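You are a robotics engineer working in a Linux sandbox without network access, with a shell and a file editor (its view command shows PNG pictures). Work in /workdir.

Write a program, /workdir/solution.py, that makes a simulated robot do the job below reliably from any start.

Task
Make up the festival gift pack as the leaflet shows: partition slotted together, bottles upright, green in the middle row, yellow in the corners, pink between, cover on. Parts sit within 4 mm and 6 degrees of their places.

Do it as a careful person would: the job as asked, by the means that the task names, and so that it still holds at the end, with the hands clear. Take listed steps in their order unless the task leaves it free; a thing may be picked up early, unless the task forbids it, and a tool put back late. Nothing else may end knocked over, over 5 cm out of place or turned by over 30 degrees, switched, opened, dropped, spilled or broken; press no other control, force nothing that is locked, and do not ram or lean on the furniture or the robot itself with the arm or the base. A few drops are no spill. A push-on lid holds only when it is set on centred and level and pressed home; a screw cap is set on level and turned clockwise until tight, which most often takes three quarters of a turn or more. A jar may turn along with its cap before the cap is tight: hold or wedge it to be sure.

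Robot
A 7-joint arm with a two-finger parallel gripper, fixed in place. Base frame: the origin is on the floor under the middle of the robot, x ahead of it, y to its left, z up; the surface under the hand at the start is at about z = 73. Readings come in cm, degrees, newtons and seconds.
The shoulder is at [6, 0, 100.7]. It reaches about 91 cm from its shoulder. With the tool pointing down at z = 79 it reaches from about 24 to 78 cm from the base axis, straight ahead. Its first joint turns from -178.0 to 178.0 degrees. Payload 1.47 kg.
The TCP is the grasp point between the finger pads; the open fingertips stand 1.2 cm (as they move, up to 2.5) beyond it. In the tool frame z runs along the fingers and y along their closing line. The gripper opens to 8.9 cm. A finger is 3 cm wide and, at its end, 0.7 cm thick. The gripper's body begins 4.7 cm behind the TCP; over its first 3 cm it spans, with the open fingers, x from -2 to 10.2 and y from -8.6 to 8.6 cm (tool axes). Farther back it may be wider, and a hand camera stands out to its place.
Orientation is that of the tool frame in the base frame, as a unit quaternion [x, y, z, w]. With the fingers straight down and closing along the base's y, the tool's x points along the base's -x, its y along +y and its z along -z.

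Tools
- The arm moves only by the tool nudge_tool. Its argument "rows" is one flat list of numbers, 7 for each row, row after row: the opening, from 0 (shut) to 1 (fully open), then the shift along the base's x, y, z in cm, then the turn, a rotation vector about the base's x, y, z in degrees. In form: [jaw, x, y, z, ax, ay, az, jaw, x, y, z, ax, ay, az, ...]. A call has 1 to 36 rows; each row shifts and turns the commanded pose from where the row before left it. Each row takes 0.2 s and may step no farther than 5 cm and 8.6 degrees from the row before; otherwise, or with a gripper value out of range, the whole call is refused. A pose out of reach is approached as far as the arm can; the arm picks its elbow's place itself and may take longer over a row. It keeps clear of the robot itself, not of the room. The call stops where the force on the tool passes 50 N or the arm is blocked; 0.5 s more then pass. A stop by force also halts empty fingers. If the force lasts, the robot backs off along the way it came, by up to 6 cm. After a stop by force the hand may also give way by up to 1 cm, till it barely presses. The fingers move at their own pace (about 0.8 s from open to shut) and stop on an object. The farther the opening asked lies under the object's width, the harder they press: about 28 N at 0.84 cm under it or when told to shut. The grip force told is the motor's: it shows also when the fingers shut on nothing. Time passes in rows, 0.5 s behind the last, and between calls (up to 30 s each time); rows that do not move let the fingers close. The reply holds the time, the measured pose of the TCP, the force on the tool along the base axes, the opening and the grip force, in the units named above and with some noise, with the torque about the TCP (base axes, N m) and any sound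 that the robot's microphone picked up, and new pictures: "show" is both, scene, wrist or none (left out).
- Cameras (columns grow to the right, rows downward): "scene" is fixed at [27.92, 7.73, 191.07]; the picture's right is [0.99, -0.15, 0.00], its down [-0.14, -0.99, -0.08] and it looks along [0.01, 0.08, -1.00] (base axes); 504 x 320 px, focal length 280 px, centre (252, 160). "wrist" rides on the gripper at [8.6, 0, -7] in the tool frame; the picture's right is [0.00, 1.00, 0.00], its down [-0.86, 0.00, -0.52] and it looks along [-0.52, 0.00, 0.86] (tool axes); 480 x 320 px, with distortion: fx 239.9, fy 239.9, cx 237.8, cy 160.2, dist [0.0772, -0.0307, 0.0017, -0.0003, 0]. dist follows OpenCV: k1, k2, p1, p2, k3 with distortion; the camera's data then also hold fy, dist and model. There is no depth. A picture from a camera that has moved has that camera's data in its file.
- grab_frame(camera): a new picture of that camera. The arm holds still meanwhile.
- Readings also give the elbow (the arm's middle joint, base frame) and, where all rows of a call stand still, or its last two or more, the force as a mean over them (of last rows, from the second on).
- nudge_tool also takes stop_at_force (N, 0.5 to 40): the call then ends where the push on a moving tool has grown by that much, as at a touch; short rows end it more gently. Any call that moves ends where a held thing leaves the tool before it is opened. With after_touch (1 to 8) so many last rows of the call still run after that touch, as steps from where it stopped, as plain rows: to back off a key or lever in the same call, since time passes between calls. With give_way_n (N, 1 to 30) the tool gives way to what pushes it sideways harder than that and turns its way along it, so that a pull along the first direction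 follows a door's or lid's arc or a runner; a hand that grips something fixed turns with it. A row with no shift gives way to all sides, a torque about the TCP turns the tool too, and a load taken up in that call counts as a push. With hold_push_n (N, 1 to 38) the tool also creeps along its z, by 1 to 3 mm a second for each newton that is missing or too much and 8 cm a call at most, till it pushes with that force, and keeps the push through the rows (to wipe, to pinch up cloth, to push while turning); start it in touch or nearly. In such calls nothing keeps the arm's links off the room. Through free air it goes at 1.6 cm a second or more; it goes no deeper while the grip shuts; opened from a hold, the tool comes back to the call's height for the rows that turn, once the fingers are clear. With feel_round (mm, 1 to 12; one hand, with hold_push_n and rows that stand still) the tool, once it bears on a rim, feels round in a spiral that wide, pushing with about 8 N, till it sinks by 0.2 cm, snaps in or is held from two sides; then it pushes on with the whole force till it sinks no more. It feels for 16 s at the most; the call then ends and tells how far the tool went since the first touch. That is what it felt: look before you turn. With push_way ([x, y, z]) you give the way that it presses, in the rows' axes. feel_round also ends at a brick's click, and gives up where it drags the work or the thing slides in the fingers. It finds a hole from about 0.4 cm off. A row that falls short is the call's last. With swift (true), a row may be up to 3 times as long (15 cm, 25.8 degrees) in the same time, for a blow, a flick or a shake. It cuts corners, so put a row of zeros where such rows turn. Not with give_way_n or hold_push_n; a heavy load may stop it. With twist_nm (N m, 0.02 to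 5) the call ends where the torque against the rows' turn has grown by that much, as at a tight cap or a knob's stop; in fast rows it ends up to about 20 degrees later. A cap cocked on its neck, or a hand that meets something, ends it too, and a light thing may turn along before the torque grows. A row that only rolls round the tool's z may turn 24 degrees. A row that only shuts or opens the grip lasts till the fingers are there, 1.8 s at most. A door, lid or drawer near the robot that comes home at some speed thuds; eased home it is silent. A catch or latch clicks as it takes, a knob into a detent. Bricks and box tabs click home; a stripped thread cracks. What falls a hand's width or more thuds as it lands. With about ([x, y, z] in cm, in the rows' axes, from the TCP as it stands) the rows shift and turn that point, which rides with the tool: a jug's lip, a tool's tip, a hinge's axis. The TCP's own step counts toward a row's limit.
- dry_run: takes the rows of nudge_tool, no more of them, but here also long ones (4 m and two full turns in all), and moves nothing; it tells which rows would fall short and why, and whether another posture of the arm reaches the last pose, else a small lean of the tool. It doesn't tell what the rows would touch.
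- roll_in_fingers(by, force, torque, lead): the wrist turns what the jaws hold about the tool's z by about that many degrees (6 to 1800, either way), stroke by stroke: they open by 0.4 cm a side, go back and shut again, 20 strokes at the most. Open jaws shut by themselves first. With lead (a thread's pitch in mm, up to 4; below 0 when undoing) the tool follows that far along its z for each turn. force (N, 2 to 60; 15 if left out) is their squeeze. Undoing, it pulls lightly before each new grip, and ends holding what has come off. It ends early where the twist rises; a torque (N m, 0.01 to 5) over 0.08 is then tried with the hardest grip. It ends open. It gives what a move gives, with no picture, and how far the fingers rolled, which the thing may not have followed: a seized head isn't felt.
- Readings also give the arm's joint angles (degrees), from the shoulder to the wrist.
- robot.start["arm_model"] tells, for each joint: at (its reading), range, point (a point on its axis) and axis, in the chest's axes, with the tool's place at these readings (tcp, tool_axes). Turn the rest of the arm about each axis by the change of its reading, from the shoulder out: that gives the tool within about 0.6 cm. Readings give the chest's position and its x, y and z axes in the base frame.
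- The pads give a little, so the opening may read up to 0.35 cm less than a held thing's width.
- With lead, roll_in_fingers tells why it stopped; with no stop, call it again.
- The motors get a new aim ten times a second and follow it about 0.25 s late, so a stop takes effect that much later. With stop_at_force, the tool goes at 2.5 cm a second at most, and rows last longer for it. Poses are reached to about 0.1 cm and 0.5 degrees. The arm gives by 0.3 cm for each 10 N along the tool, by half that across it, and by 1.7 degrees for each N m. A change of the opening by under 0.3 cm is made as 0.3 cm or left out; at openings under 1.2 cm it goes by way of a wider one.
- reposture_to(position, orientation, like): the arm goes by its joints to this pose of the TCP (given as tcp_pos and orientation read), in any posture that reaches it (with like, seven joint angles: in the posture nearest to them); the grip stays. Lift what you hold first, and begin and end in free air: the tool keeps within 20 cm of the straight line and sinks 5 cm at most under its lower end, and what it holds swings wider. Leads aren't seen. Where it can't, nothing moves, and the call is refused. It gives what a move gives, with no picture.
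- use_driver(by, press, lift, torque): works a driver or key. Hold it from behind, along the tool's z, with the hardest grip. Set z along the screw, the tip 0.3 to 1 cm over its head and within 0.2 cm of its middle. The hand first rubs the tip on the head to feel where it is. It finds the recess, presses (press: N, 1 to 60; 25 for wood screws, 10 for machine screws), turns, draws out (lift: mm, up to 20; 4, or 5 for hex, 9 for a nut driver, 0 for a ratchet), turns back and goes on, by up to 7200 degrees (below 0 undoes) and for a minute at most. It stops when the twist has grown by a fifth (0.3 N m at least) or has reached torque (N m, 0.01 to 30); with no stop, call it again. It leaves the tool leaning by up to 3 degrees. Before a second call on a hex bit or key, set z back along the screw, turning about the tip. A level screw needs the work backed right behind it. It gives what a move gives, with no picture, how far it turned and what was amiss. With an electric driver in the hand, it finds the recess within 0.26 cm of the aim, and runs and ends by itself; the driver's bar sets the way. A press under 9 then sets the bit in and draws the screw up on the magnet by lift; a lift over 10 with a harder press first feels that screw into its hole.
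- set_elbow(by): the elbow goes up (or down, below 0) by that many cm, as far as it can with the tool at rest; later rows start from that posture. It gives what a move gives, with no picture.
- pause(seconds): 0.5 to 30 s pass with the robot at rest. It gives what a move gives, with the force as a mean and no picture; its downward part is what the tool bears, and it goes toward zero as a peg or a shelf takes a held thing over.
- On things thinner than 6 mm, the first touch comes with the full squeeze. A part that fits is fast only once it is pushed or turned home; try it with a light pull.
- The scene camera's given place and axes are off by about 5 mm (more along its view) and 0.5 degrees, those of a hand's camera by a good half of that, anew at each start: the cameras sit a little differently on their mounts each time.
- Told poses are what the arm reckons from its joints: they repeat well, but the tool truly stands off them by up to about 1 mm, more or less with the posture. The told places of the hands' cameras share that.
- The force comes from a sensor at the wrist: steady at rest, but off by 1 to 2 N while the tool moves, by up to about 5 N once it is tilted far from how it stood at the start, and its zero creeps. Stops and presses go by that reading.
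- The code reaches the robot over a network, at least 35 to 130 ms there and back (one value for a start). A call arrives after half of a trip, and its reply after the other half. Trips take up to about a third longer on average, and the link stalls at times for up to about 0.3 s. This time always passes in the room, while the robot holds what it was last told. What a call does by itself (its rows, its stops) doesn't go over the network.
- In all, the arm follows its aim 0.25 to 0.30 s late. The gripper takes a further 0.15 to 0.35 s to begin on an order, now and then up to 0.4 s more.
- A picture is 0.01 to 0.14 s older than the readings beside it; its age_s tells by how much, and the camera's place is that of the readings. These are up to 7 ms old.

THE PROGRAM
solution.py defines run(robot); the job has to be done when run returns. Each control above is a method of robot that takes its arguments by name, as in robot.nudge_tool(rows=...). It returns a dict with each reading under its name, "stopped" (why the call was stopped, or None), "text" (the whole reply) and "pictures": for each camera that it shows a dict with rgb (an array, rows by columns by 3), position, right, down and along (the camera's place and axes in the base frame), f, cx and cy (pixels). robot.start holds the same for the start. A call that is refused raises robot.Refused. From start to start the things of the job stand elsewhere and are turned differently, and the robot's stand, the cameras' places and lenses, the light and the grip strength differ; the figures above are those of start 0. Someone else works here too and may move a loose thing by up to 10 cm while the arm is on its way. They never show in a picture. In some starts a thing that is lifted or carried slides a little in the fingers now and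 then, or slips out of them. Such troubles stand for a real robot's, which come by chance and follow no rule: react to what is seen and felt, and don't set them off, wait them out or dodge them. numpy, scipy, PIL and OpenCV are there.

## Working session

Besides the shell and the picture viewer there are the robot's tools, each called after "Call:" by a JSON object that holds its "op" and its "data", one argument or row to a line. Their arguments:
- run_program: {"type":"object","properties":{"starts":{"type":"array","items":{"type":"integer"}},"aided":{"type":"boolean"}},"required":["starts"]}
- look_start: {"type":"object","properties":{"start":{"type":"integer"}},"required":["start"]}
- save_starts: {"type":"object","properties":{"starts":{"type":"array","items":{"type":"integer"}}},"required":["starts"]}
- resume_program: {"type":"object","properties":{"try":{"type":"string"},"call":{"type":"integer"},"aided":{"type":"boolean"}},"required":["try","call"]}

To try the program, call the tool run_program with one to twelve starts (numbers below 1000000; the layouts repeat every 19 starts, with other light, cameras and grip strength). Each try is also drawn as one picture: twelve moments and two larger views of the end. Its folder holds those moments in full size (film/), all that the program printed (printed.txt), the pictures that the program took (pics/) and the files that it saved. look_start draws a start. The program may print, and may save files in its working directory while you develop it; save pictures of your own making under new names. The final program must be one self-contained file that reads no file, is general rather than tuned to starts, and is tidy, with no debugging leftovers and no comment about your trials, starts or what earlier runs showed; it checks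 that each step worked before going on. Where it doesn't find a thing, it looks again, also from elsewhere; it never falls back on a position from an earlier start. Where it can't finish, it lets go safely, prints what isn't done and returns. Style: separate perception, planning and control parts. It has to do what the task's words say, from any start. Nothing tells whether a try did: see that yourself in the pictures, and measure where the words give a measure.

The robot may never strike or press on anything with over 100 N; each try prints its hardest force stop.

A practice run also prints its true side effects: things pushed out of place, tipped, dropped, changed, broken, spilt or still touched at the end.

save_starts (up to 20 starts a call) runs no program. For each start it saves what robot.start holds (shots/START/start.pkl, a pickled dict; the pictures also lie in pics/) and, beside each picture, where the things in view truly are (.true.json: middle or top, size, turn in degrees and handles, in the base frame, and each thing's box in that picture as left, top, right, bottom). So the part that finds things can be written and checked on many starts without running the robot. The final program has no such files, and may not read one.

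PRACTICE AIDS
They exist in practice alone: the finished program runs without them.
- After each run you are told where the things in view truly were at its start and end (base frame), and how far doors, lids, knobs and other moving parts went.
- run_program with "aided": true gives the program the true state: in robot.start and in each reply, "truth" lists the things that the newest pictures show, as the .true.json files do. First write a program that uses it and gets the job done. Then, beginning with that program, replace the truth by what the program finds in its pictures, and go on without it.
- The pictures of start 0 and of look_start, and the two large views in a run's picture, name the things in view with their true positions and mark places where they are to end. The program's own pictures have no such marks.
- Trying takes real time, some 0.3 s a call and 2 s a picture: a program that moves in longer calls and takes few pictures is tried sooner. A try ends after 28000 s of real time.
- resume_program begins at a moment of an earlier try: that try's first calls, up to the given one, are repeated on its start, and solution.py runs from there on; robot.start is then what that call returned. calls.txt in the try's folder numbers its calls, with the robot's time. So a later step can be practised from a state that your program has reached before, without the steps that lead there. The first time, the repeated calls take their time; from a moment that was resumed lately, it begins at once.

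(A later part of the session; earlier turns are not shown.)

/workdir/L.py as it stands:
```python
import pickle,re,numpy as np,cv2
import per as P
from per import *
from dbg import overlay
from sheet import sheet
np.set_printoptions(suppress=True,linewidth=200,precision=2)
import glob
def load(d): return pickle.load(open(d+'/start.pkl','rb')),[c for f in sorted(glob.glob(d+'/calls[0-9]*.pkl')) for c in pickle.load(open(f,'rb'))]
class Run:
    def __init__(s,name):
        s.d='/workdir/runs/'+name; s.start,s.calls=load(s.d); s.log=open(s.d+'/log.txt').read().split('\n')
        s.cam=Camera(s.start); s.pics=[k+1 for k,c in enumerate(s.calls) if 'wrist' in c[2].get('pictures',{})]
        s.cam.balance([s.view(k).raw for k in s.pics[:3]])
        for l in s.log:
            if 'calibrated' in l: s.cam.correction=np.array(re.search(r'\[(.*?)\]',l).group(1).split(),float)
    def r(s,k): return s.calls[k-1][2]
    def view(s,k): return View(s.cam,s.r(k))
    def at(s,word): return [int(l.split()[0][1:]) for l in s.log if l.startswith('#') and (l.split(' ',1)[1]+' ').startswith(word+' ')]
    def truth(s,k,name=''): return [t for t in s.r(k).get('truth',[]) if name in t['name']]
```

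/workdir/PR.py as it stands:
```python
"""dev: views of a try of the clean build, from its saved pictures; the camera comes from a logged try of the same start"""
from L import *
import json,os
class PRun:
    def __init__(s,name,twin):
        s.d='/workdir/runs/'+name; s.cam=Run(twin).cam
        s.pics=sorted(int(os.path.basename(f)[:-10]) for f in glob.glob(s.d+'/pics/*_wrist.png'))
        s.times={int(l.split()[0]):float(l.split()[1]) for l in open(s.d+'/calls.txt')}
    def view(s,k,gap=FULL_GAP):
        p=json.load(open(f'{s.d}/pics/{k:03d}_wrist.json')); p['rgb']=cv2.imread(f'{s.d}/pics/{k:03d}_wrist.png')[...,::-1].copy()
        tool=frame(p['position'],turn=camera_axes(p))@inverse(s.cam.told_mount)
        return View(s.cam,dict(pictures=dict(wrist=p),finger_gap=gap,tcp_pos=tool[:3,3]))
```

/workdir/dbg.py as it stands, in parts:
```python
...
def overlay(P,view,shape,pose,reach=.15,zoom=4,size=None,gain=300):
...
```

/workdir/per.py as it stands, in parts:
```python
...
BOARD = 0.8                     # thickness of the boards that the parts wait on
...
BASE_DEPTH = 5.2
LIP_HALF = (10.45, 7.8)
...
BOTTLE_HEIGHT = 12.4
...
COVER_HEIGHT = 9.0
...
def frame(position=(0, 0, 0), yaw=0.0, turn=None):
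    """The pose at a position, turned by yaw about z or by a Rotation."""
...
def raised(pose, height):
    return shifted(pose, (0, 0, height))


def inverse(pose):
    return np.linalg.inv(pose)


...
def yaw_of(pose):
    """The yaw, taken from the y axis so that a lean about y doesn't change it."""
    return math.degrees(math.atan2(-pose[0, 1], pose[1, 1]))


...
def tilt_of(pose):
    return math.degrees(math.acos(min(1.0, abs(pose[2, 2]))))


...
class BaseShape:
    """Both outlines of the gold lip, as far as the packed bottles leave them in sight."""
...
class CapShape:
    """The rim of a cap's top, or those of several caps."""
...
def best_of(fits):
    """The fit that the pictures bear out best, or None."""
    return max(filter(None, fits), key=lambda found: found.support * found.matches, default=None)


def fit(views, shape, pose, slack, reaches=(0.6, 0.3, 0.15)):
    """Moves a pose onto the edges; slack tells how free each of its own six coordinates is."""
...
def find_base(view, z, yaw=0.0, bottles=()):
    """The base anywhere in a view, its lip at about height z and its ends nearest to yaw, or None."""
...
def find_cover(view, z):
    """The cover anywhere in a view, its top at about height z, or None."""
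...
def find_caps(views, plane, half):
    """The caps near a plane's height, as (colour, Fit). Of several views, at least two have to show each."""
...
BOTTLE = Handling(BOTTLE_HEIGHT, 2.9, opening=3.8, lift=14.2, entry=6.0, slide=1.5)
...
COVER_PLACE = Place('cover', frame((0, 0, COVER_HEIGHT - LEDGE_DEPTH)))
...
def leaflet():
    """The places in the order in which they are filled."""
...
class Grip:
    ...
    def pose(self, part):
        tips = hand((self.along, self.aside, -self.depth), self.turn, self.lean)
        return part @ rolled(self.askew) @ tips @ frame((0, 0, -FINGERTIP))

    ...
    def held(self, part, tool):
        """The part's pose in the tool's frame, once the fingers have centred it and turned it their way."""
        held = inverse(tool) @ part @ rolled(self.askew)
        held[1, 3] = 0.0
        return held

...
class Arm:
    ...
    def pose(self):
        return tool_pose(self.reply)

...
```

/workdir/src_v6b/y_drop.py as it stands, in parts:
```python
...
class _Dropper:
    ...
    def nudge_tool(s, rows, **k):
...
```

```bash
cd /workdir; sed -n 1,180p src/c_plan.py; cat runs/066_start126/printed.txt; ls runs/066_start126/pics | tail -50 | tr '\n' ' '; sed -n 520,600p runs/066_start126/calls.txt | tr '\n' ';'
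```

```text
# =============================================================================
# Planning: where the parts go
# =============================================================================
CARRY_HEIGHT = 15.0             # of a carried part's underside, over the table


@dataclass
class Handling:
    """What the hand has to know of a kind of part."""
    height: float
    width: float                # between the shut fingers
    opening: float              # to take it and to let it go, clear of its neighbours
    lift: float                 # how far it has to rise straight up from where it waits
    entry: float                # how far over its seat it can first touch the pack
    slide: float                # how far it may have slid down in the fingers unseen


STRIP = Handling(STRIP_HEIGHT, STRIP_THICKNESS, opening=0.95, lift=7.5, entry=6.0, slide=1.5)
FLAT_STRIP = Handling(STRIP_THICKNESS, STRIP_HEIGHT, opening=6.9, lift=8.0, entry=1.5, slide=1.5)
BOTTLE = Handling(BOTTLE_HEIGHT, 2.9, opening=3.8, lift=14.2, entry=6.0, slide=1.5)
FALLEN_BOTTLE = replace(BOTTLE, width=2 * BOTTLE_RADIUS, opening=6.2)
COVER = Handling(COVER_HEIGHT, 3.55, opening=6.0, lift=5.0, entry=8.2, slide=0.35)


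@dataclass(eq=False)
class Place:
    """Where a part ends up, in the base's frame."""
    kind: str                   # 'long' or 'short' for a strip, a bottle's colour, or 'cover'
    pose: np.ndarray

    @property
    def handling(self):
        return STRIP if self.kind in STRIP_TOPS else BOTTLE if self.kind in COLOURS else COVER

    @property
    def name(self):
        return self.kind + (' strip' if self.handling is STRIP else ' bottle' if self.handling is BOTTLE else '')

    @property
    def drop(self):
        """From the carrying height down to the seat."""
        return CARRY_HEIGHT + self.handling.height - BASE_HEIGHT - self.pose[2, 3]

    def rises(self, part, base):
        """How far a part has to rise to the carrying height: straight up, and in all."""
        whole = (base @ self.pose)[2, 3] + self.drop - part[2, 3]
        return min(self.handling.lift, whole), whole


COVER_PLACE = Place('cover', frame((0, 0, COVER_HEIGHT - LEDGE_DEPTH)))

# A strip's poses in the frame of the cover, whose y axis points toward the robot.
STANDING_ON_COVER = frame((0, COVER_HALF[1] - 2.0, STRIP_HEIGHT))
LEANING_ON_COVER = frame((0, COVER_HALF[1] - 5.0, 0.1)) @ rolled(-35) @ frame((0, 0, STRIP_HEIGHT))


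def lies_flat(strip):
    return 45 < abs(roll_of(strip)) < 135


def upended(strip):
    """The frame in the middle of a strip's lower edge, as if that were its top."""
    return strip @ frame((0, 0, -STRIP_HEIGHT)) @ rolled(180)


def face_of(strip):
    """The frame in the middle of a lying strip, with z out of its upper face."""
    return strip @ frame((0, 0, -STRIP_HEIGHT / 2)) @ rolled(-math.copysign(90, roll_of(strip)))


def resting(strip, table):
    """A strip's pose, lifted so far that neither of its long edges lies under the table's top."""
    lowest = min(strip[2, 3], upended(strip)[2, 3])
    return raised(strip, max(0.0, table + STRIP_THICKNESS / 2 - lowest))


def jutting_from_cover(strip):
    """The pose, in the cover's frame, in which a lying strip's upper edge juts out toward the robot."""
    return frame((0, COVER_HALF[1] + 2.2, STRIP_THICKNESS / 2)) @ rolled(-90) @ frame(yaw=180 * (roll_of(strip) > 0))


def toppled(top, axis):
    """The pose of a bottle with its top at a point, named so that its y is level and its x points upward."""
    pitch = math.degrees(math.acos(axis[2]))
    return frame(top, math.degrees(math.atan2(-axis[1], -axis[0]))) @ small_move((0, 0, 0, 0, -pitch, 0))


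def axis_of(bottle, margin=0.0):
    """Points along a bottle's axis, from a margin under its top to a margin over its foot."""
    return transform(bottle, np.outer(np.linspace(margin, BOTTLE_HEIGHT - margin, 7), (0, 0, -1)))


def leaflet():
    """The places in the order in which they are filled."""
    def strips(kind, spots, yaw):
        return [Place(kind, frame((x * PITCH, y * PITCH, STRIP_HEIGHT - BASE_DEPTH), yaw)) for x, y in spots]

    def bottles(colour, columns, rows):
        return [Place(colour, frame((x * PITCH, y * PITCH, BOTTLE_HEIGHT - BASE_DEPTH))) for y in rows for x in columns]

    return (strips('long', [(0, 0.5), (0, -0.5)], 0)
            + strips('short', [(0, 0), (1, 0), (-1, 0)], 90)
            + bottles('green', (-0.5, 0.5, -1.5, 1.5), (0,))
            + bottles('yellow', (-1.5, 1.5), (1, -1))
            + bottles('pink', (-0.5, 0.5), (1, -1))
            + [COVER_PLACE])


# =============================================================================
# Planning: poses and paths of the hand
# =============================================================================
TRAVEL_HEIGHT = 25.0            # of the empty hand, over the table
MARGIN = 0.15                   # between the hand and what it passes
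UPRIGHT_CAMERA = 29.0           # the lean at which the camera looks straight down
LEANS = range(-24, 25, 8)       # with which a strip can be held
STRIP_DEPTH = 1.7               # of the fingertips under a strip's upper edge, where there is room
CAP_DEPTH = CAP_HEIGHT - 0.25   # they stay above the cap's lower edge, where they could catch as they open


def hand(position, heading, lean=0.0, roll=0.0):
    """A pose of the tool with the fingers down.

    The camera looks along the heading; a lean swings the fingertips toward the camera's side, a roll sideways.
    """
    turn = Rotation.from_euler('ZXY', [heading, roll, lean], degrees=True) * Rotation.from_quat([0, 1, 0, 0])
    return frame(position, turn=turn)


def at_least(pose, z):
    return raised(pose, max(0.0, z - pose[2, 3]))


def eased(count):
    """Shares of a way, in at least count steps, that begin and end slowly."""
    t = np.linspace(0, 1, max(1, math.ceil(count)) + 1)[1:]
    return t * t * (3 - 2 * t)


def between(start, goal, shares):
    turn = (rotation_of(goal) * rotation_of(start).inv()).as_rotvec()
    return [frame(start[:3, 3] + share * (goal[:3, 3] - start[:3, 3]),
                  turn=Rotation.from_rotvec(share * turn) * rotation_of(start)) for share in shares]


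def separation(start, goal):
    """The distance and the angle between two poses."""
    return (np.linalg.norm(goal[:3, 3] - start[:3, 3]),
            math.degrees((rotation_of(goal) * rotation_of(start).inv()).magnitude()))


def straight(start, goal, pace):
    """An eased straight path; pace is the mean length of a step."""
    length, turn = separation(start, goal)
    return between(start, goal, eased(max(length / pace, turn / 5.0)))


def steady(start, goal, pace):
    """A straight path in even steps."""
    length, turn = separation(start, goal)
    count = max(1, math.ceil(max(length / pace, turn / 8.5)))
    return between(start, goal, np.arange(1, count + 1) / count)


def cheapest_first(options):
    return [option for _, option in sorted(options, key=lambda pair: pair[0])]


def holds_along(kind):
    return np.linspace(-1, 1, 11) * (STRIP_LENGTH[kind] / 2 - 0.9)


@functools.lru_cache
def hand_points(opening):
    """Points all over the fingers, the space between them and the front of the gripper's body, in the tool's frame."""
    knots, thicknesses, widths = FINGER_PROFILE
    backs = np.union1d(knots, np.arange(4.3, 7.1, 0.4))
    sections = zip(backs, np.interp(backs, knots, thicknesses), np.interp(backs, knots, widths))
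    fingers = [(x * width, y * (opening / 2 + thickness), FINGERTIP - back)
               for back, thickness, width in sections for x in (-1, 0, 1) for y in np.linspace(-1, 1, 25)]
    body = itertools.product((-2, 2, 6, 10.2), np.linspace(-1, 1, 7) * min(8.6, opening / 2 + 5.2), (-4.7, -7.7))
yellow bottle: the part slipped out of the fingers
yellow bottle: the part slipped out of the fingers
pink bottle: the part slipped out of the fingers
The gift pack is made up.
478_wrist.json 478_wrist.png 480_wrist.json 480_wrist.png 481_wrist.json 481_wrist.png 486_wrist.json 486_wrist.png 494_wrist.json 494_wrist.png 495_wrist.json 495_wrist.png 497_wrist.json 497_wrist.png 498_wrist.json 498_wrist.png 500_wrist.json 500_wrist.png 501_wrist.json 501_wrist.png 503_wrist.json 503_wrist.png 504_wrist.json 504_wrist.png 509_wrist.json 509_wrist.png 517_wrist.json 517_wrist.png 518_wrist.json 518_wrist.png 520_wrist.json 520_wrist.png 521_wrist.json 521_wrist.png 523_wrist.json 523_wrist.png 524_wrist.json 524_wrist.png 525_wrist.json 525_wrist.png 529_wrist.json 529_wrist.png 544_wrist.json 544_wrist.png 556_wrist.json 556_wrist.png 564_wrist.json 564_wrist.png 565_wrist.json 565_wrist.png 
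```

```bash
cd /workdir; cat dbg.py | head -40; cat > t101.py <<'E'
from PR import *
R=PRun('066_start126','067_start126')
places=leaflet(); cells=[p for p in places if p.handling is BOTTLE]
for k in R.pics[-24:]:
    v=R.view(k); print(k, v.tool[:3,3], round(yaw_of(v.tool),1), round(tilt_of(v.tool),1))
T=Run('067_start126')
print([l for l in T.log if 'calibrated' in l or 'cover' in l or 'in hand' in l or 'home' in l][-8:])
E
python t101.py
```

```text
import cv2,numpy as np
def overlay(P,view,shape,pose,reach=.15,zoom=4,size=None,gain=300):
    t=P.trace(view,shape,pose,reach); e=shape.edges(P.transform(P.inverse(pose),view.eye[:3,3]))
    uv=view.project(P.transform(pose,e.points)); im=np.clip(view.rgb*gain*(0.75+.25*view.clear_pixels()[...,None]),0,255).astype(np.uint8)
    im=cv2.resize(im,None,fx=zoom,fy=zoom,interpolation=cv2.INTER_CUBIC)
    for u in (uv+.5)*zoom: cv2.circle(im,(int(u[0]),int(u[1])),1,(0,0,255),-1)
    er=t.errors(pose) if len(t.pixels) else []
    for u,r in zip((t.pixels+.5)*zoom,er): cv2.circle(im,(int(u[0]),int(u[1])),1,(0,255,255) if abs(r)<.9 else (255,0,0),-1)
    if size:
        c=((view.project(pose[:3,3])+.5)*zoom).astype(int); im=np.pad(im,((size,size),(size,size),(0,0)))[c[1]+size//2:c[1]+size//2+size,c[0]+size//2:c[0]+size//2+size]
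    return im
480 [64.99 24.27 98.13] -157.7 12.1
481 [69.56 26.19 90.67] -157.7 12.1
486 [ 39.29  42.28 101.33] -128.3 12.1
494 [34.25 41.77 99.55] -123.6 29.2
495 [36.72 32.46 99.46] -133.1 29.0
497 [ 31.06  44.85 102.52] -119.2 29.0
498 [ 33.02  37.32 102.51] -125.6 29.3
500 [36.75 53.08 99.54] -120.0 29.0
501 [39.28 43.65 99.53] -127.0 29.1
503 [20.74 71.49 98.12] -101.6 29.1
504 [20.51 73.4  90.63] -121.8 24.1
509 [ 36.19  46.34 100.3 ] -55.5 24.0
517 [ 30.78  45.65 100.3 ] -118.1 29.1
518 [ 33.27  36.32 100.3 ] -126.6 29.1
520 [ 35.42  47.32 104.29] -121.6 29.0
521 [ 28.69  34.97 104.24] -122.6 28.9
523 [20.81 71.42 98.11] -101.5 29.3
524 [ 34.24  44.42 102.31] -122.1 29.1
525 [35.62 46.69 94.5 ] -129.6 0.4
529 [ 35.41  46.98 100.06] -127.2 0.4
544 [35.47 46.82 99.85] -131.6 0.4
556 [35.54 46.72 99.83] -132.5 0.3
564 [ 31.1   45.64 100.27] -118.5 29.2
565 [ 32.93  36.1  100.28] -126.4 29.0
['#382 home True [0.05 0.01 0.07]', '#398 home True [0.05 0.05 0.06]', '#414 home True [0.03 0.02 0.08]', '#427 cover [[21.05 74.48 82.89] yaw -49.8 tilt 0.0 sup 0.96 n 152 sd [0.01 0.01 0.04 0.   0.   0.04]]', '#428 cover hover 24 [[21.11 74.5  82.83] yaw 130.2 tilt 0.0 sup 1.00 n 132 sd [0.01 0.01 0.02 0.   0.   0.04]]', '#432 in hand 1.00 [ 0.03  0.01 -0.01] 0.13', '#436 home True [-0.   -0.01 -0.01]', '#441 inspect cover 1.00 [ 0.04 -0.05 -0.  ] 0.35']
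```

```bash
cd /workdir; cat > t101.py <<'E'
from PR import *
R=PRun('066_start126','067_start126')
places=leaflet(); cells=[p for p in places if p.handling is BOTTLE]
def d(f): return f.pose[:3,3], round(yaw_of(f.pose),2), round(tilt_of(f.pose),2), round(f.support,2), f.matches, f.doubt
# base before cover
vs=[R.view(500),R.view(501)]
b=find_base(vs[0],73+6+0.0,-163)
T=Run('067_start126'); print([l for l in T.log if 'calibrated' in l])
base=frame((35.3,46.95,79.05),-163.3)
caps=[c.pose for c in cells]
f=fit(vs,BaseShape(caps),base,(0.5,0.5,0.3,0,0,2)); print('base',d(f)); base=f.pose
cs=find_caps(vs, base@frame((0,0,BOTTLE_HEIGHT-BASE_DEPTH)), np.add(LIP_HALF,1))
packed=[inverse(base)@c.pose for _,c in cs]; print(len(packed))
v=R.view(503); c=find_cover(v,73+BOARD+COVER_HEIGHT); print('cover',d(c))
v4=R.view(504,6.0); c2=fit([v4],CoverShape,c.pose,(0.3,0.3,0.3,0,0,1)); print('hover',d(c2))
tool=raised(v4.tool,-4.5); held=inverse(tool)@c2.pose; print('held',held[:3,3], yaw_of(c2.pose)-yaw_of(tool))
v9=R.view(509,3.55)
g=v9.tool@held; print('guess',g[:3,3],yaw_of(g),tilt_of(g))
for s in (0,0.7,1.4):
    f=fit([v9],CoverShape,raised(g,-s),(0.3,0.3,1,1,1,3)); print(s,d(f))
f=best_of(fit([v9],CoverShape,raised(g,-s),(0.3,0.3,1,1,1,3)) for s in (0,.7,1.4))
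im1=overlay(P,v9,CoverShape,f.pose,zoom=2)
v9.cover=f.pose
sh=CapShape([p[:3,3] for p in packed]); fb=fit([v9],sh,base,(0.5,0.5,0,0,0,2)); print('base by caps',d(fb))
im2=overlay(P,v9,sh,fb.pose,zoom=2)
cv2.imwrite('v/a.png',np.vstack([im1,im2])[...,::-1])
for ks in ((517,518),(520,521),(564,565)):
    vs=[R.view(k) for k in ks]
    f=fit(vs,CoverShape,base@COVER_PLACE.pose,(0.3,0.3,0.5,2,2,2)); print(ks,d(f))
    for x in vs: x.cover=f.pose
    fb=fit(vs,sh,base,(0.5,0.5,0,0,0,2)); print('   base by caps',d(fb))
E
python t101.py
```

```text
['#15 calibrated [-0.26  0.28 -0.38 -0.33  0.42 -0.05] [[35.52 47.19 79.09] yaw 16.6 tilt 0.0 sup 0.92 n 1575 sd [0.   0.   0.01 0.   0.   0.02]]']
base (array([35.51, 46.97, 79.17]), -163.2, 0.0, np.float64(0.87), 179, array([0.01, 0.01, 0.04, 0.  , 0.  , 0.09]))
8
cover (array([21.11, 74.27, 82.81]), -49.8, 0.0, np.float64(0.94), 150, array([0.01, 0.01, 0.04, 0.  , 0.  , 0.04]))
hover (array([21.09, 74.31, 82.8 ]), -49.83, 0.0, np.float64(1.0), 132, array([0.01, 0.01, 0.02, 0.  , 0.  , 0.04]))
held [-0.38  0.01  3.48] 71.94074623787952
guess [35.58 47.21 96.97] 16.42366377422227 0.3532040851864468
0 (array([35.6 , 47.11, 97.  ]), 16.4, 0.26, np.float64(1.0), 115, array([0.01, 0.  , 0.01, 0.2 , 0.07, 0.03]))
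0.7 (array([35.6 , 47.11, 97.  ]), 16.4, 0.26, np.float64(1.0), 115, array([0.01, 0.  , 0.01, 0.2 , 0.07, 0.03]))
1.4 (array([35.6 , 47.11, 97.  ]), 16.4, 0.26, np.float64(1.0), 115, array([0.01, 0.  , 0.01, 0.2 , 0.07, 0.03]))
base by caps (array([35.61, 47.09, 79.17]), -163.29, 0.0, np.float64(0.88), 178, array([0.01, 0.01, 0.  , 0.  , 0.  , 0.08]))
(517, 518) (array([35.61, 46.74, 87.  ]), -165.74, 0.21, np.float64(1.0), 297, array([0.01, 0.  , 0.02, 0.25, 0.12, 0.03]))
   base by caps (array([35.68, 46.98, 79.17]), -164.29, 0.0, np.float64(0.44), 301, array([0.01, 0.01, 0.  , 0.  , 0.  , 0.07]))
(520, 521) (array([35.61, 46.74, 86.98]), -165.74, 0.26, np.float64(1.0), 297, array([0.01, 0.01, 0.02, 0.21, 0.18, 0.04]))
   base by caps (array([35.7 , 46.98, 79.17]), -164.5, 0.0, np.float64(0.49), 320, array([0.01, 0.01, 0.  , 0.  , 0.  , 0.07]))
(564, 565) (array([35.56, 46.77, 87.04]), -166.05, 0.4, np.float64(1.0), 297, array([0.01, 0.  , 0.02, 0.23, 0.12, 0.03]))
   base by caps (array([35.67, 46.99, 79.17]), -164.32, 0.0, np.float64(0.44), 293, array([0.01, 0.01, 0.  , 0.  , 0.  , 0.07]))
```

View /workdir/v/a.png

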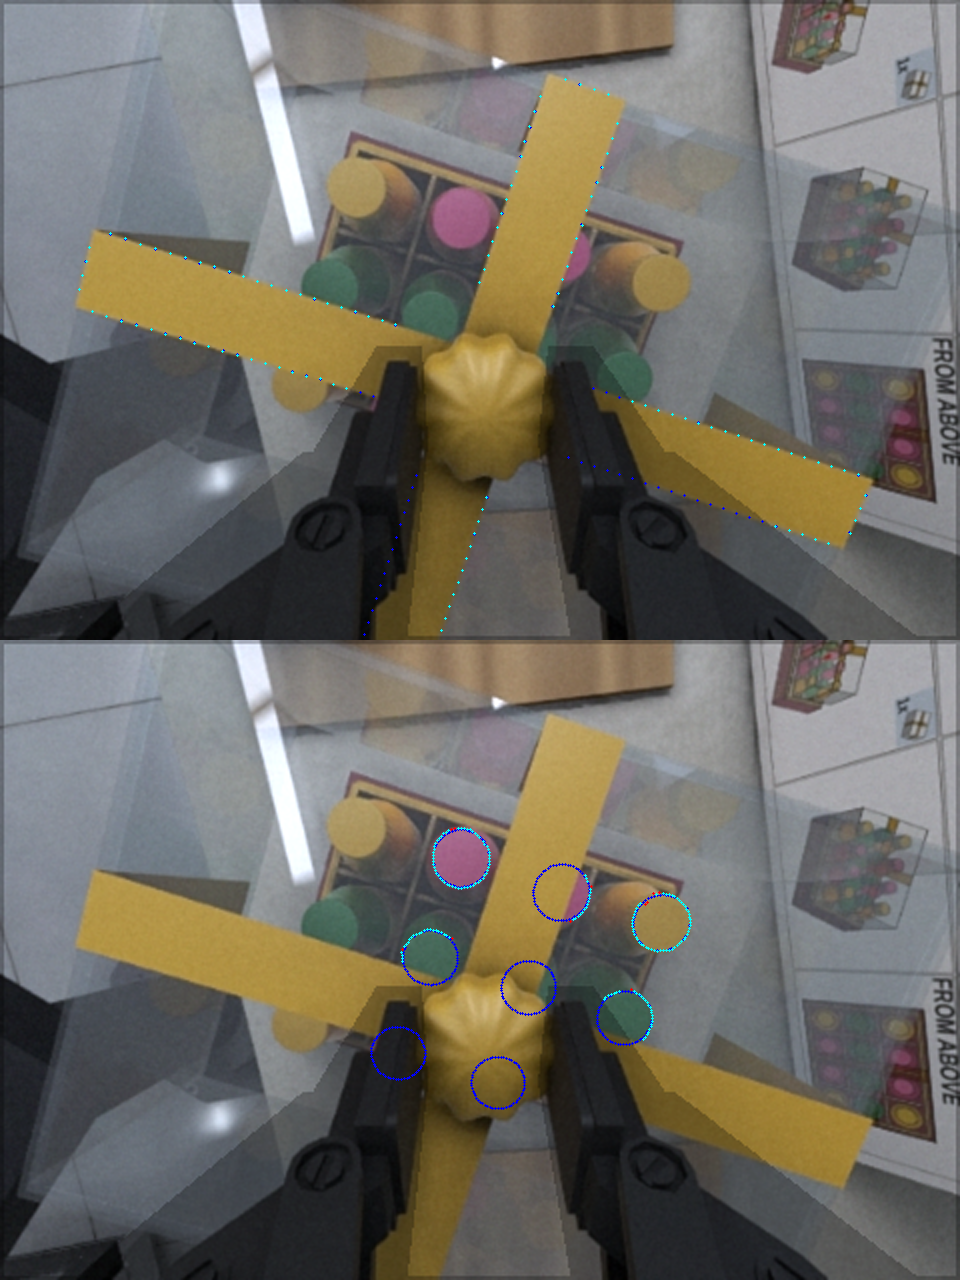

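```bash
cd /workdir; cp solution.py /tmp/sol_dev_backup.py; cat > solution.py <<'E'
def run(robot):
    s=robot.start
    for k in ('time_s','tcp_pos','orientation','wrist_force','torque','finger_gap','gripper_force','stopped'): print(k, s.get(k))
    r=robot.grab_frame(camera='wrist')
    for t in r.get('truth',[]):
        if 'cover' in t['name'] or 'base' in t['name']: print({k:v for k,v in t.items() if k!='box'})
E
```

```text
(no output)
```

Call:
{"op": "resume_program", "data": {
  "try": "066_start126",
  "call": 455,
  "aided": true
}}

```text
start 126: the program ran to its end; ended at 1051 s after 1 calls; force stops 0; side effects: gift cover is still touched; picture: runs/068_start126/film.png
truly, at the start (base frame, cm): gift pack base middle [35.6, 47.2, 76.0], turned -163.0 degrees; gift pack cover middle [21.2, 74.5, 79.5], turned -50.0 degrees; long partition strip middle [11.2, 66.1, 76.8], turned -50.0 degrees; long partition strip middle [13.0, 67.5, 76.8], turned -50.0 degrees; short partition strip middle [5.9, 61.6, 76.8], turned -50.0 degrees; short partition strip middle [7.7, 63.1, 76.8], turned -50.0 degrees; short partition strip middle [9.4, 64.6, 76.8], turned -50.0 degrees; mango sherbet bottle middle [45.9, 17.7, 80.0], turned 81.0 degrees; rose sherbet bottle middle [52.4, 10.6, 80.0], turned -129.0 degrees; rose sherbet bottle middle [58.4, 17.2, 80.0], turned 38.0 degrees; mango sherbet bottle middle [53.5, 23.5, 80.0], turned 47.0 degrees; khus sherbet bottle middle [42.6, 25.1, 80.0], turned 11.0 degrees; khus sherbet bottle middle [48.6, 29.8, 80.0], turned 56.0 degrees; khus sherbet bottle middle [54.6, 34.5, 80.0], turned 38.0 degrees; khus sherbet bottle middle [60.6, 39.1, 80.0], turned 20.0 degrees; mango sherbet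 bottle middle [59.5, 28.2, 80.0], turned 29.0 degrees
truly, at the end (base frame, cm): gift pack base middle [35.6, 47.2, 76.0], turned -163.0 degrees; gift pack cover middle [35.7, 47.2, 83.7], turned 17.0 degrees; long partition strip middle [34.9, 49.7, 76.8], turned -163.0 degrees; long partition strip middle [36.4, 44.6, 76.8], turned -163.0 degrees; short partition strip middle [35.6, 47.2, 76.8], turned -73.0 degrees; short partition strip middle [40.7, 48.7, 76.8], turned -73.0 degrees; short partition strip middle [30.5, 45.6, 76.8], turned -73.0 degrees; mango sherbet bottle middle [29.5, 39.7, 80.0], turned 118.0 degrees; rose sherbet bottle middle [34.6, 41.2, 80.0], turned -86.0 degrees; rose sherbet bottle middle [31.6, 51.4, 80.0], turned 84.0 degrees; mango sherbet bottle middle [26.5, 49.8, 80.0], turned 90.0 degrees; khus sherbet bottle middle [28.0, 44.8, 80.0], turned 41.0 degrees; khus sherbet bottle middle [33.1, 46.4, 80.0], turned 81.0 degrees; khus sherbet bottle middle [38.2, 48.0, 80.0], turned 61.0 degrees; khus sherbet bottle middle [43.2, 49.5, 80.0], turned 37.0 degrees; mango sherbet bottle middle [41.8, 54.5, 80.0], turned 58.0 degrees
time_s 1051.3
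tcp_pos [36.13, 46.4, 90.37]
orientation [0.452, 0.867, 0.095, -0.188]
wrist_force [0.2, -0.4, 0.5]
torque [0.05, -0.01, 0.04]
finger_gap 3.47
gripper_force 28.8
stopped stopped in row 34: the force on the tool changed by as much as was asked; the commanded pose now lies on the row's line, as far along as the tool got
{'name': 'gift pack base', 'centre': [35.6, 47.2, 76.0], 'size': [23.1, 17.8, 6.0], 'yaw': -163.0, 'tilt': 0, 'foot_top_z': [73.0, 79.0]}
{'name': 'gift pack cover', 'centre': [35.7, 47.2, 83.7], 'size': [22.9, 17.6, 11.5], 'yaw': 17.0, 'tilt': 0, 'foot_top_z': [78.0, 89.5]}
```

Call:
{"op": "resume_program", "data": {
  "try": "066_start126",
  "call": 457,
  "aided": true
}}

```text
start 126: the program ran to its end; ended at 1055 s after 1 calls; force stops 0; side effects: none; picture: runs/069_start126/film.png
truly, at the start (base frame, cm): gift pack base middle [35.6, 47.2, 76.0], turned -163.0 degrees; gift pack cover middle [21.2, 74.5, 79.5], turned -50.0 degrees; long partition strip middle [11.2, 66.1, 76.8], turned -50.0 degrees; long partition strip middle [13.0, 67.5, 76.8], turned -50.0 degrees; short partition strip middle [5.9, 61.6, 76.8], turned -50.0 degrees; short partition strip middle [7.7, 63.1, 76.8], turned -50.0 degrees; short partition strip middle [9.4, 64.6, 76.8], turned -50.0 degrees; mango sherbet bottle middle [45.9, 17.7, 80.0], turned 81.0 degrees; rose sherbet bottle middle [52.4, 10.6, 80.0], turned -129.0 degrees; rose sherbet bottle middle [58.4, 17.2, 80.0], turned 38.0 degrees; mango sherbet bottle middle [53.5, 23.5, 80.0], turned 47.0 degrees; khus sherbet bottle middle [42.6, 25.1, 80.0], turned 11.0 degrees; khus sherbet bottle middle [48.6, 29.8, 80.0], turned 56.0 degrees; khus sherbet bottle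 middle [54.6, 34.5, 80.0], turned 38.0 degrees; khus sherbet bottle middle [60.6, 39.1, 80.0], turned 20.0 degrees; mango sherbet bottle middle [59.5, 28.2, 80.0], turned 29.0 degrees
truly, at the end (base frame, cm): gift pack base middle [35.6, 47.2, 76.0], turned -163.0 degrees; gift pack cover middle [35.6, 47.2, 83.7], turned 17.0 degrees; long partition strip middle [34.9, 49.7, 76.8], turned -163.0 degrees; long partition strip middle [36.4, 44.6, 76.8], turned -163.0 degrees; short partition strip middle [40.7, 48.7, 76.8], turned -73.0 degrees; short partition strip middle [30.5, 45.6, 76.8], turned -73.0 degrees; mango sherbet bottle middle [29.5, 39.7, 80.0], turned 118.0 degrees; rose sherbet bottle middle [34.6, 41.2, 80.0], turned -86.0 degrees; rose sherbet bottle middle [31.6, 51.4, 80.0], turned 84.0 degrees; mango sherbet bottle middle [26.5, 49.8, 80.0], turned 90.0 degrees; khus sherbet bottle middle [28.0, 44.8, 80.0], turned 41.0 degrees; khus sherbet bottle middle [33.1, 46.4, 80.0], turned 81.0 degrees; khus sherbet bottle middle [38.2, 48.0, 80.0], turned 61.0 degrees; khus sherbet bottle middle [43.2, 49.5, 80.0], turned 37.0 degrees; mango sherbet bottle middle [41.8, 54.5, 80.0], turned 58.0 degrees; rose sherbet bottle middle [36.8, 52.9, 80.0], turned 60.0 degrees
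time_s 1054.5
tcp_pos [36.08, 46.33, 90.63]
orientation [0.451, 0.867, 0.096, -0.187]
wrist_force [-0.1, 0.0, 0.7]
torque [-0.03, -0.02, 0.0]
finger_gap 6.05
gripper_force 0.1
stopped None
{'name': 'gift pack base', 'centre': [35.6, 47.2, 76.0], 'size': [23.1, 17.8, 6.0], 'yaw': -163.0, 'tilt': 0, 'foot_top_z': [73.0, 79.0]}
{'name': 'gift pack cover', 'centre': [35.6, 47.2, 83.7], 'size': [22.9, 17.6, 11.5], 'yaw': 17.0, 'tilt': 0, 'foot_top_z': [78.0, 89.5]}
```

Call:
{"op": "resume_program", "data": {
  "try": "066_start126",
  "call": 458,
  "aided": true
}}

```text
start 126: the program ran to its end; ended at 1057 s after 1 calls; force stops 0; side effects: none; picture: runs/070_start126/film.png
truly, at the start (base frame, cm): gift pack base middle [35.6, 47.2, 76.0], turned -163.0 degrees; gift pack cover middle [21.2, 74.5, 79.5], turned -50.0 degrees; long partition strip middle [11.2, 66.1, 76.8], turned -50.0 degrees; long partition strip middle [13.0, 67.5, 76.8], turned -50.0 degrees; short partition strip middle [5.9, 61.6, 76.8], turned -50.0 degrees; short partition strip middle [7.7, 63.1, 76.8], turned -50.0 degrees; short partition strip middle [9.4, 64.6, 76.8], turned -50.0 degrees; mango sherbet bottle middle [45.9, 17.7, 80.0], turned 81.0 degrees; rose sherbet bottle middle [52.4, 10.6, 80.0], turned -129.0 degrees; rose sherbet bottle middle [58.4, 17.2, 80.0], turned 38.0 degrees; mango sherbet bottle middle [53.5, 23.5, 80.0], turned 47.0 degrees; khus sherbet bottle middle [42.6, 25.1, 80.0], turned 11.0 degrees; khus sherbet bottle middle [48.6, 29.8, 80.0], turned 56.0 degrees; khus sherbet bottle middle [54.6, 34.5, 80.0], turned 38.0 degrees; khus sherbet bottle middle [60.6, 39.1, 80.0], turned 20.0 degrees; mango sherbet bottle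 middle [59.5, 28.2, 80.0], turned 29.0 degrees
truly, at the end (base frame, cm): gift pack base middle [35.6, 47.0, 76.0], turned -166.0 degrees; gift pack cover middle [35.7, 47.0, 83.7], turned 14.0 degrees; long partition strip middle [35.0, 49.6, 76.8], turned -166.0 degrees; long partition strip middle [36.3, 44.5, 76.8], turned -166.0 degrees; short partition strip middle [35.7, 47.0, 76.8], turned -76.0 degrees; short partition strip middle [40.9, 48.3, 76.8], turned -76.0 degrees; short partition strip middle [30.5, 45.7, 76.8], turned -75.0 degrees; mango sherbet bottle middle [29.6, 39.8, 80.0], turned 118.0 degrees; rose sherbet bottle middle [34.6, 41.3, 80.0], turned -86.0 degrees; rose sherbet bottle middle [31.9, 51.3, 80.0], turned 81.0 degrees; mango sherbet bottle middle [26.7, 50.1, 80.0], turned 88.0 degrees; khus sherbet bottle middle [28.0, 45.0, 80.0], turned 39.0 degrees; khus sherbet bottle middle [33.1, 46.5, 80.0], turned 80.0 degrees; khus sherbet bottle middle [38.3, 47.9, 80.0], turned 60.0 degrees; khus sherbet bottle middle [43.5, 48.8, 80.0], turned 35.0 degrees; mango sherbet bottle middle [42.2, 53.9, 80.0], turned 47.0 degrees
time_s 1056.6
tcp_pos [36.06, 46.35, 98.12]
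orientation [0.454, 0.866, 0.096, -0.185]
wrist_force [0.1, -0.1, -0.1]
torque [0.01, 0.02, -0.01]
finger_gap 6.05
gripper_force 0.2
stopped None
{'name': 'gift pack base', 'centre': [35.6, 47.0, 76.0], 'size': [23.1, 17.8, 6.0], 'yaw': -166.0, 'tilt': 0, 'foot_top_z': [73.0, 79.0]}
{'name': 'gift pack cover', 'centre': [35.7, 47.0, 83.7], 'size': [22.9, 17.6, 11.5], 'yaw': 14.0, 'tilt': 0, 'foot_top_z': [78.0, 89.5]}
```

```bash
cd /workdir; cat > solution.py <<'E'
def run(robot):
    s=robot.start
    print(s['joint angles'], s['elbow'])
    def tell(r):
        print(r['time_s'], r['tcp_pos'], r['wrist_force'], r['torque'], r['finger_gap'], r['stopped'], r['joint angles'])
        for t in r.get('truth',[]):
            if 'cover' in t['name'] or 'base' in t['name']: print('    ',t['name'],t['centre'],t['yaw'])
    j=6.0/8.88
    rows=[]
    for dz in (0.9375,2.0625,2.0625,0.9375,1.5): rows+=[j,0,0,dz,0,0,0]
    tell(robot.nudge_tool(rows=rows,show='both'))
E
```

```text
(no output)
```

Call:
{"op": "resume_program", "data": {
  "try": "066_start126",
  "call": 457,
  "aided": true
}}

```text
start 126: the program ran to its end; ended at 1057 s after 1 calls; force stops 0; side effects: none; picture: runs/071_start126/film.png
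truly, at the start (base frame, cm): gift pack base middle [35.6, 47.2, 76.0], turned -163.0 degrees; gift pack cover middle [21.2, 74.5, 79.5], turned -50.0 degrees; long partition strip middle [11.2, 66.1, 76.8], turned -50.0 degrees; long partition strip middle [13.0, 67.5, 76.8], turned -50.0 degrees; short partition strip middle [5.9, 61.6, 76.8], turned -50.0 degrees; short partition strip middle [7.7, 63.1, 76.8], turned -50.0 degrees; short partition strip middle [9.4, 64.6, 76.8], turned -50.0 degrees; mango sherbet bottle middle [45.9, 17.7, 80.0], turned 81.0 degrees; rose sherbet bottle middle [52.4, 10.6, 80.0], turned -129.0 degrees; rose sherbet bottle middle [58.4, 17.2, 80.0], turned 38.0 degrees; mango sherbet bottle middle [53.5, 23.5, 80.0], turned 47.0 degrees; khus sherbet bottle middle [42.6, 25.1, 80.0], turned 11.0 degrees; khus sherbet bottle middle [48.6, 29.8, 80.0], turned 56.0 degrees; khus sherbet bottle middle [54.6, 34.5, 80.0], turned 38.0 degrees; khus sherbet bottle middle [60.6, 39.1, 80.0], turned 20.0 degrees; mango sherbet bottle middle [59.5, 28.2, 80.0], turned 29.0 degrees
truly, at the end (base frame, cm): gift pack base middle [35.6, 47.0, 76.0], turned -166.0 degrees; gift pack cover middle [35.7, 47.0, 83.7], turned 14.0 degrees; long partition strip middle [35.0, 49.6, 76.8], turned -166.0 degrees; long partition strip middle [36.3, 44.5, 76.8], turned -166.0 degrees; short partition strip middle [35.7, 47.0, 76.8], turned -76.0 degrees; short partition strip middle [40.9, 48.3, 76.8], turned -76.0 degrees; short partition strip middle [30.5, 45.7, 76.8], turned -75.0 degrees; mango sherbet bottle middle [29.6, 39.8, 80.0], turned 118.0 degrees; rose sherbet bottle middle [34.6, 41.3, 80.0], turned -86.0 degrees; rose sherbet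 bottle middle [31.9, 51.3, 80.0], turned 81.0 degrees; mango sherbet bottle middle [26.7, 50.1, 80.0], turned 88.0 degrees; khus sherbet bottle middle [28.0, 45.0, 80.0], turned 39.0 degrees; khus sherbet bottle middle [33.1, 46.5, 80.0], turned 80.0 degrees; khus sherbet bottle middle [38.3, 47.9, 80.0], turned 60.0 degrees; khus sherbet bottle middle [43.5, 48.8, 80.0], turned 35.0 degrees; mango sherbet bottle middle [42.2, 53.9, 80.0], turned 47.0 degrees
[61.3, 16.2, -13.0, 110.7, 34.7, 52.8, -97.0] [13.29, 10.91, 127.41]
1056.6 [36.05, 46.37, 97.93] [0.0, -0.2, 0.0] [0.03, 0.01, -0.02] 6.05 None [60.6, 11.2, -13.0, 104.9, 29.8, 61.9, -90.6]
     gift pack base [35.6, 47.0, 76.0] -166.0
     gift pack cover [35.7, 47.0, 83.7] 14.0
```

```bash
cd /workdir; cat > solution.py <<'E'
def run(robot):
    s=robot.start
    def tell(r):
        print(r['time_s'], r['tcp_pos'], r['wrist_force'], r['torque'], r['finger_gap'], r['stopped'], r['elbow'], [(t['centre'],t['yaw'],t['tilt']) for t in r.get('truth',[]) if 'cover' in t['name'] or 'base' in t['name']])
    j=6.0/8.88
    for k in range(12):
        tell(robot.nudge_tool(rows=[j,0,0,0.0 if k==0 else 0.5,0,0,0],show='both'))
E
```

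```text
(no output)
```

Call:
{"op": "resume_program", "data": {
  "try": "066_start126",
  "call": 457,
  "aided": true
}}

```text
start 126: the program ran to its end; ended at 1065 s after 12 calls; force stops 0; side effects: none; picture: runs/072_start126/film.png
truly, at the start (base frame, cm): gift pack base middle [35.6, 47.2, 76.0], turned -163.0 degrees; gift pack cover middle [21.2, 74.5, 79.5], turned -50.0 degrees; long partition strip middle [11.2, 66.1, 76.8], turned -50.0 degrees; long partition strip middle [13.0, 67.5, 76.8], turned -50.0 degrees; short partition strip middle [5.9, 61.6, 76.8], turned -50.0 degrees; short partition strip middle [7.7, 63.1, 76.8], turned -50.0 degrees; short partition strip middle [9.4, 64.6, 76.8], turned -50.0 degrees; mango sherbet bottle middle [45.9, 17.7, 80.0], turned 81.0 degrees; rose sherbet bottle middle [52.4, 10.6, 80.0], turned -129.0 degrees; rose sherbet bottle middle [58.4, 17.2, 80.0], turned 38.0 degrees; mango sherbet bottle middle [53.5, 23.5, 80.0], turned 47.0 degrees; khus sherbet bottle middle [42.6, 25.1, 80.0], turned 11.0 degrees; khus sherbet bottle middle [48.6, 29.8, 80.0], turned 56.0 degrees; khus sherbet bottle middle [54.6, 34.5, 80.0], turned 38.0 degrees; khus sherbet bottle middle [60.6, 39.1, 80.0], turned 20.0 degrees; mango sherbet bottle middle [59.5, 28.2, 80.0], turned 29.0 degrees
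truly, at the end (base frame, cm): gift pack base middle [35.6, 47.0, 76.0], turned -166.0 degrees; gift pack cover middle [35.7, 47.0, 83.7], turned 14.0 degrees; long partition strip middle [35.0, 49.6, 76.8], turned -166.0 degrees; long partition strip middle [36.3, 44.5, 76.8], turned -166.0 degrees; short partition strip middle [35.7, 47.0, 76.8], turned -76.0 degrees; short partition strip middle [40.9, 48.3, 76.8], turned -76.0 degrees; short partition strip middle [30.5, 45.7, 76.8], turned -75.0 degrees; mango sherbet bottle middle [29.6, 39.8, 80.0], turned 118.0 degrees; rose sherbet bottle middle [34.6, 41.3, 80.0], turned -86.0 degrees; rose sherbet bottle middle [31.9, 51.3, 80.0], turned 81.0 degrees; mango sherbet bottle middle [26.7, 50.1, 80.0], turned 88.0 degrees; khus sherbet bottle middle [28.0, 45.0, 80.0], turned 39.0 degrees; khus sherbet bottle middle [33.1, 46.5, 80.0], turned 80.0 degrees; khus sherbet bottle middle [38.3, 47.9, 80.0], turned 60.0 degrees; khus sherbet bottle middle [43.5, 48.8, 80.0], turned 35.0 degrees; mango sherbet bottle middle [42.2, 53.9, 80.0], turned 47.0 degrees
1055.8 [36.06, 46.36, 90.36] [0.3, -0.1, 0.8] [-0.02, 0.03, 0.02] 6.05 None [13.29, 10.91, 127.41] [([35.6, 47.0, 76.0], -166.0, 0), ([35.7, 47.0, 83.7], 14.0, 0)]
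1056.7 [36.06, 46.36, 90.91] [0.2, 0.1, 0.1] [-0.02, 0.03, 0.0] 6.05 None [13.19, 10.69, 127.49] [([35.6, 47.0, 76.0], -166.0, 0), ([35.7, 47.0, 83.7], 14.0, 0)]
1057.5 [36.04, 46.38, 91.33] [0.1, -0.2, 0.2] [0.01, 0.02, 0.0] 6.05 None [13.21, 10.6, 127.58] [([35.6, 47.0, 76.0], -166.0, 0), ([35.7, 47.0, 83.7], 14.0, 0)]
1058.4 [36.03, 46.37, 91.88] [-0.1, -0.1, 0.5] [-0.01, -0.03, -0.01] 6.05 None [13.1, 10.4, 127.71] [([35.6, 47.0, 76.0], -166.0, 0), ([35.7, 47.0, 83.7], 14.0, 0)]
1059.3 [36.05, 46.37, 92.33] [0.2, 0.1, 0.6] [-0.04, 0.0, 0.0] 6.05 None [13.01, 10.29, 127.78] [([35.6, 47.0, 76.0], -166.0, 0), ([35.7, 47.0, 83.7], 14.0, 0)]
1060.1 [36.02, 46.37, 92.88] [0.0, 0.0, 0.4] [-0.03, -0.01, -0.01] 6.05 None [12.89, 10.09, 127.79] [([35.6, 47.0, 76.0], -166.0, 0), ([35.7, 47.0, 83.7], 14.0, 0)]
1061.0 [36.06, 46.34, 93.33] [-0.2, -0.2, 0.7] [-0.02, -0.03, -0.01] 6.05 None [12.9, 9.9, 127.9] [([35.6, 47.0, 76.0], -166.0, 0), ([35.7, 47.0, 83.7], 14.0, 0)]
1061.8 [36.12, 46.41, 93.9] [0.7, -0.4, 0.4] [0.04, 0.09, 0.02] 6.05 None [12.81, 9.78, 128.02] [([35.6, 47.0, 76.0], -166.0, 0), ([35.7, 47.0, 83.7], 14.0, 0)]
1062.7 [36.08, 46.36, 94.39] [0.2, -0.3, 0.4] [0.02, 0.02, 0.0] 6.05 None [12.71, 9.69, 127.99] [([35.6, 47.0, 76.0], -166.0, 0), ([35.7, 47.0, 83.7], 14.0, 0)]
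1063.6 [36.06, 46.37, 94.84] [0.1, 0.4, 0.4] [-0.07, 0.01, 0.02] 6.05 None [12.71, 9.51, 128.1] [([35.6, 47.0, 76.0], -166.0, 0), ([35.7, 47.0, 83.7], 14.0, 0)]
1064.4 [36.06, 46.34, 95.37] [-0.2, -0.1, 0.0] [0.01, -0.02, -0.02] 6.05 None [12.61, 9.4, 128.21] [([35.6, 47.0, 76.0], -166.0, 0), ([35.7, 47.0, 83.7], 14.0, 0)]
1065.3 [36.05, 46.36, 95.83] [0.1, 0.0, 0.5] [-0.02, 0.03, 0.0] 6.05 None [12.5, 9.2, 128.21] [([35.6, 47.0, 76.0], -166.0, 0), ([35.7, 47.0, 83.7], 14.0, 0)]
```

```bash
cd /workdir; cat > solution.py <<'E'
def run(robot):
    s=robot.start
    print(s['text'])
    def tell(r):
        print(r['time_s'], r['tcp_pos'], r['wrist_force'], r['torque'], r['finger_gap'], r['stopped'], r['elbow'], [(t['centre'],t['yaw'],t['tilt']) for t in r.get('truth',[]) if 'cover' in t['name'] or 'base' in t['name']])
    for k in range(3):
        tell(robot.grab_frame(camera='wrist'))
    for k in range(2):
        print(robot.pause(seconds=0.5)['text'])
        tell(robot.grab_frame(camera='wrist'))
    j=6.0/8.88
    r=robot.nudge_tool(rows=[j,0,0,0,0,0,0],show='both'); tell(r); print(r['text'])
E
```

```text
(no output)
```

Call:
{"op": "resume_program", "data": {
  "try": "066_start126",
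  "call": 457,
  "aided": true
}}

```text
start 126: the program crashed; ended at 1055 s after 1 calls; force stops 0; side effects: none; picture: runs/073_start126/film.png
truly, at the start (base frame, cm): gift pack base middle [35.6, 47.2, 76.0], turned -163.0 degrees; gift pack cover middle [21.2, 74.5, 79.5], turned -50.0 degrees; long partition strip middle [11.2, 66.1, 76.8], turned -50.0 degrees; long partition strip middle [13.0, 67.5, 76.8], turned -50.0 degrees; short partition strip middle [5.9, 61.6, 76.8], turned -50.0 degrees; short partition strip middle [7.7, 63.1, 76.8], turned -50.0 degrees; short partition strip middle [9.4, 64.6, 76.8], turned -50.0 degrees; mango sherbet bottle middle [45.9, 17.7, 80.0], turned 81.0 degrees; rose sherbet bottle middle [52.4, 10.6, 80.0], turned -129.0 degrees; rose sherbet bottle middle [58.4, 17.2, 80.0], turned 38.0 degrees; mango sherbet bottle middle [53.5, 23.5, 80.0], turned 47.0 degrees; khus sherbet bottle middle [42.6, 25.1, 80.0], turned 11.0 degrees; khus sherbet bottle middle [48.6, 29.8, 80.0], turned 56.0 degrees; khus sherbet bottle middle [54.6, 34.5, 80.0], turned 38.0 degrees; khus sherbet bottle middle [60.6, 39.1, 80.0], turned 20.0 degrees; mango sherbet bottle middle [59.5, 28.2, 80.0], turned 29.0 degrees
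truly, at the end (base frame, cm): gift pack base middle [35.6, 47.0, 76.0], turned -166.0 degrees; gift pack cover middle [35.7, 47.0, 83.7], turned 14.0 degrees; long partition strip middle [35.0, 49.6, 76.8], turned -166.0 degrees; long partition strip middle [36.3, 44.5, 76.8], turned -166.0 degrees; short partition strip middle [40.9, 48.3, 76.8], turned -76.0 degrees; short partition strip middle [30.5, 45.7, 76.8], turned -75.0 degrees; mango sherbet bottle middle [29.6, 39.8, 80.0], turned 118.0 degrees; rose sherbet bottle middle [34.6, 41.3, 80.0], turned -86.0 degrees; rose sherbet bottle middle [31.9, 51.3, 80.0], turned 81.0 degrees; mango sherbet bottle middle [26.7, 50.1, 80.0], turned 88.0 degrees; khus sherbet bottle middle [28.0, 45.0, 80.0], turned 39.0 degrees; khus sherbet bottle middle [33.1, 46.5, 80.0], turned 80.0 degrees; khus sherbet bottle middle [38.3, 47.9, 80.0], turned 60.0 degrees; khus sherbet bottle middle [43.5, 48.8, 80.0], turned 35.0 degrees; mango sherbet bottle middle [42.2, 53.9, 80.0], turned 47.0 degrees; rose sherbet bottle middle [37.2, 52.6, 80.0], turned 53.0 degrees
time_s: 1055.0
tcp_pos: [36.05, 46.37, 90.36]
orientation: [0.453, 0.866, 0.095, -0.186]
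wrist_force: [0.3, -0.1, 0.6]
mean force: [-0.06, 0.15, 0.24]
torque: [-0.02, 0.02, 0.02]
finger_gap: 6.05
gripper_force: 0.1
joint angles: [61.3, 16.2, -13.0, 110.7, 34.7, 52.8, -97.0]
elbow: [13.29, 10.91, 127.41]
joints allow a turn about the tool's z of: [280.0, -80.0]
chest position: [-0.0, 0.01, 100.7]
chest axes: [[1.0, 0.0, 0.0], [0.0, 1.0, 0.0], [0.0, 0.0, 1.0]]
Traceback (most recent call last):
  File "solution.py", line 7, in run
    tell(robot.grab_frame(camera='wrist'))
    ~~~~^^^^^^^^^^^^^^^^^^^^^^^^^^^^^^^^^^
  File "solution.py", line 5, in tell
    print(r['time_s'], r['tcp_pos'], r['wrist_force'], r['torque'], r['finger_gap'], r['stopped'], r['elbow'], [(t['centre'],t['yaw'],t['tilt']) for t in r.get('truth',[]) if 'cover' in t['name'] or 'base' in t['name']])
          ~^^^^^^^^^^
KeyError: 'time_s'
```

```bash
cd /workdir; cat > solution.py <<'E'
def run(robot):
    s=robot.start
    print(s['text'])
    def tell(r):
        print([(t['centre'],t['yaw'],t['tilt']) for t in r.get('truth',[]) if 'cover' in t['name'] or 'base' in t['name']])
    tell(robot.grab_frame(camera='wrist'))
    j=6.0/8.88
    r=robot.nudge_tool(rows=[j,0,0,0,0,0,0]*4,show='both'); tell(r); print(r['text'][:330])
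E
```

```text
(no output)
```

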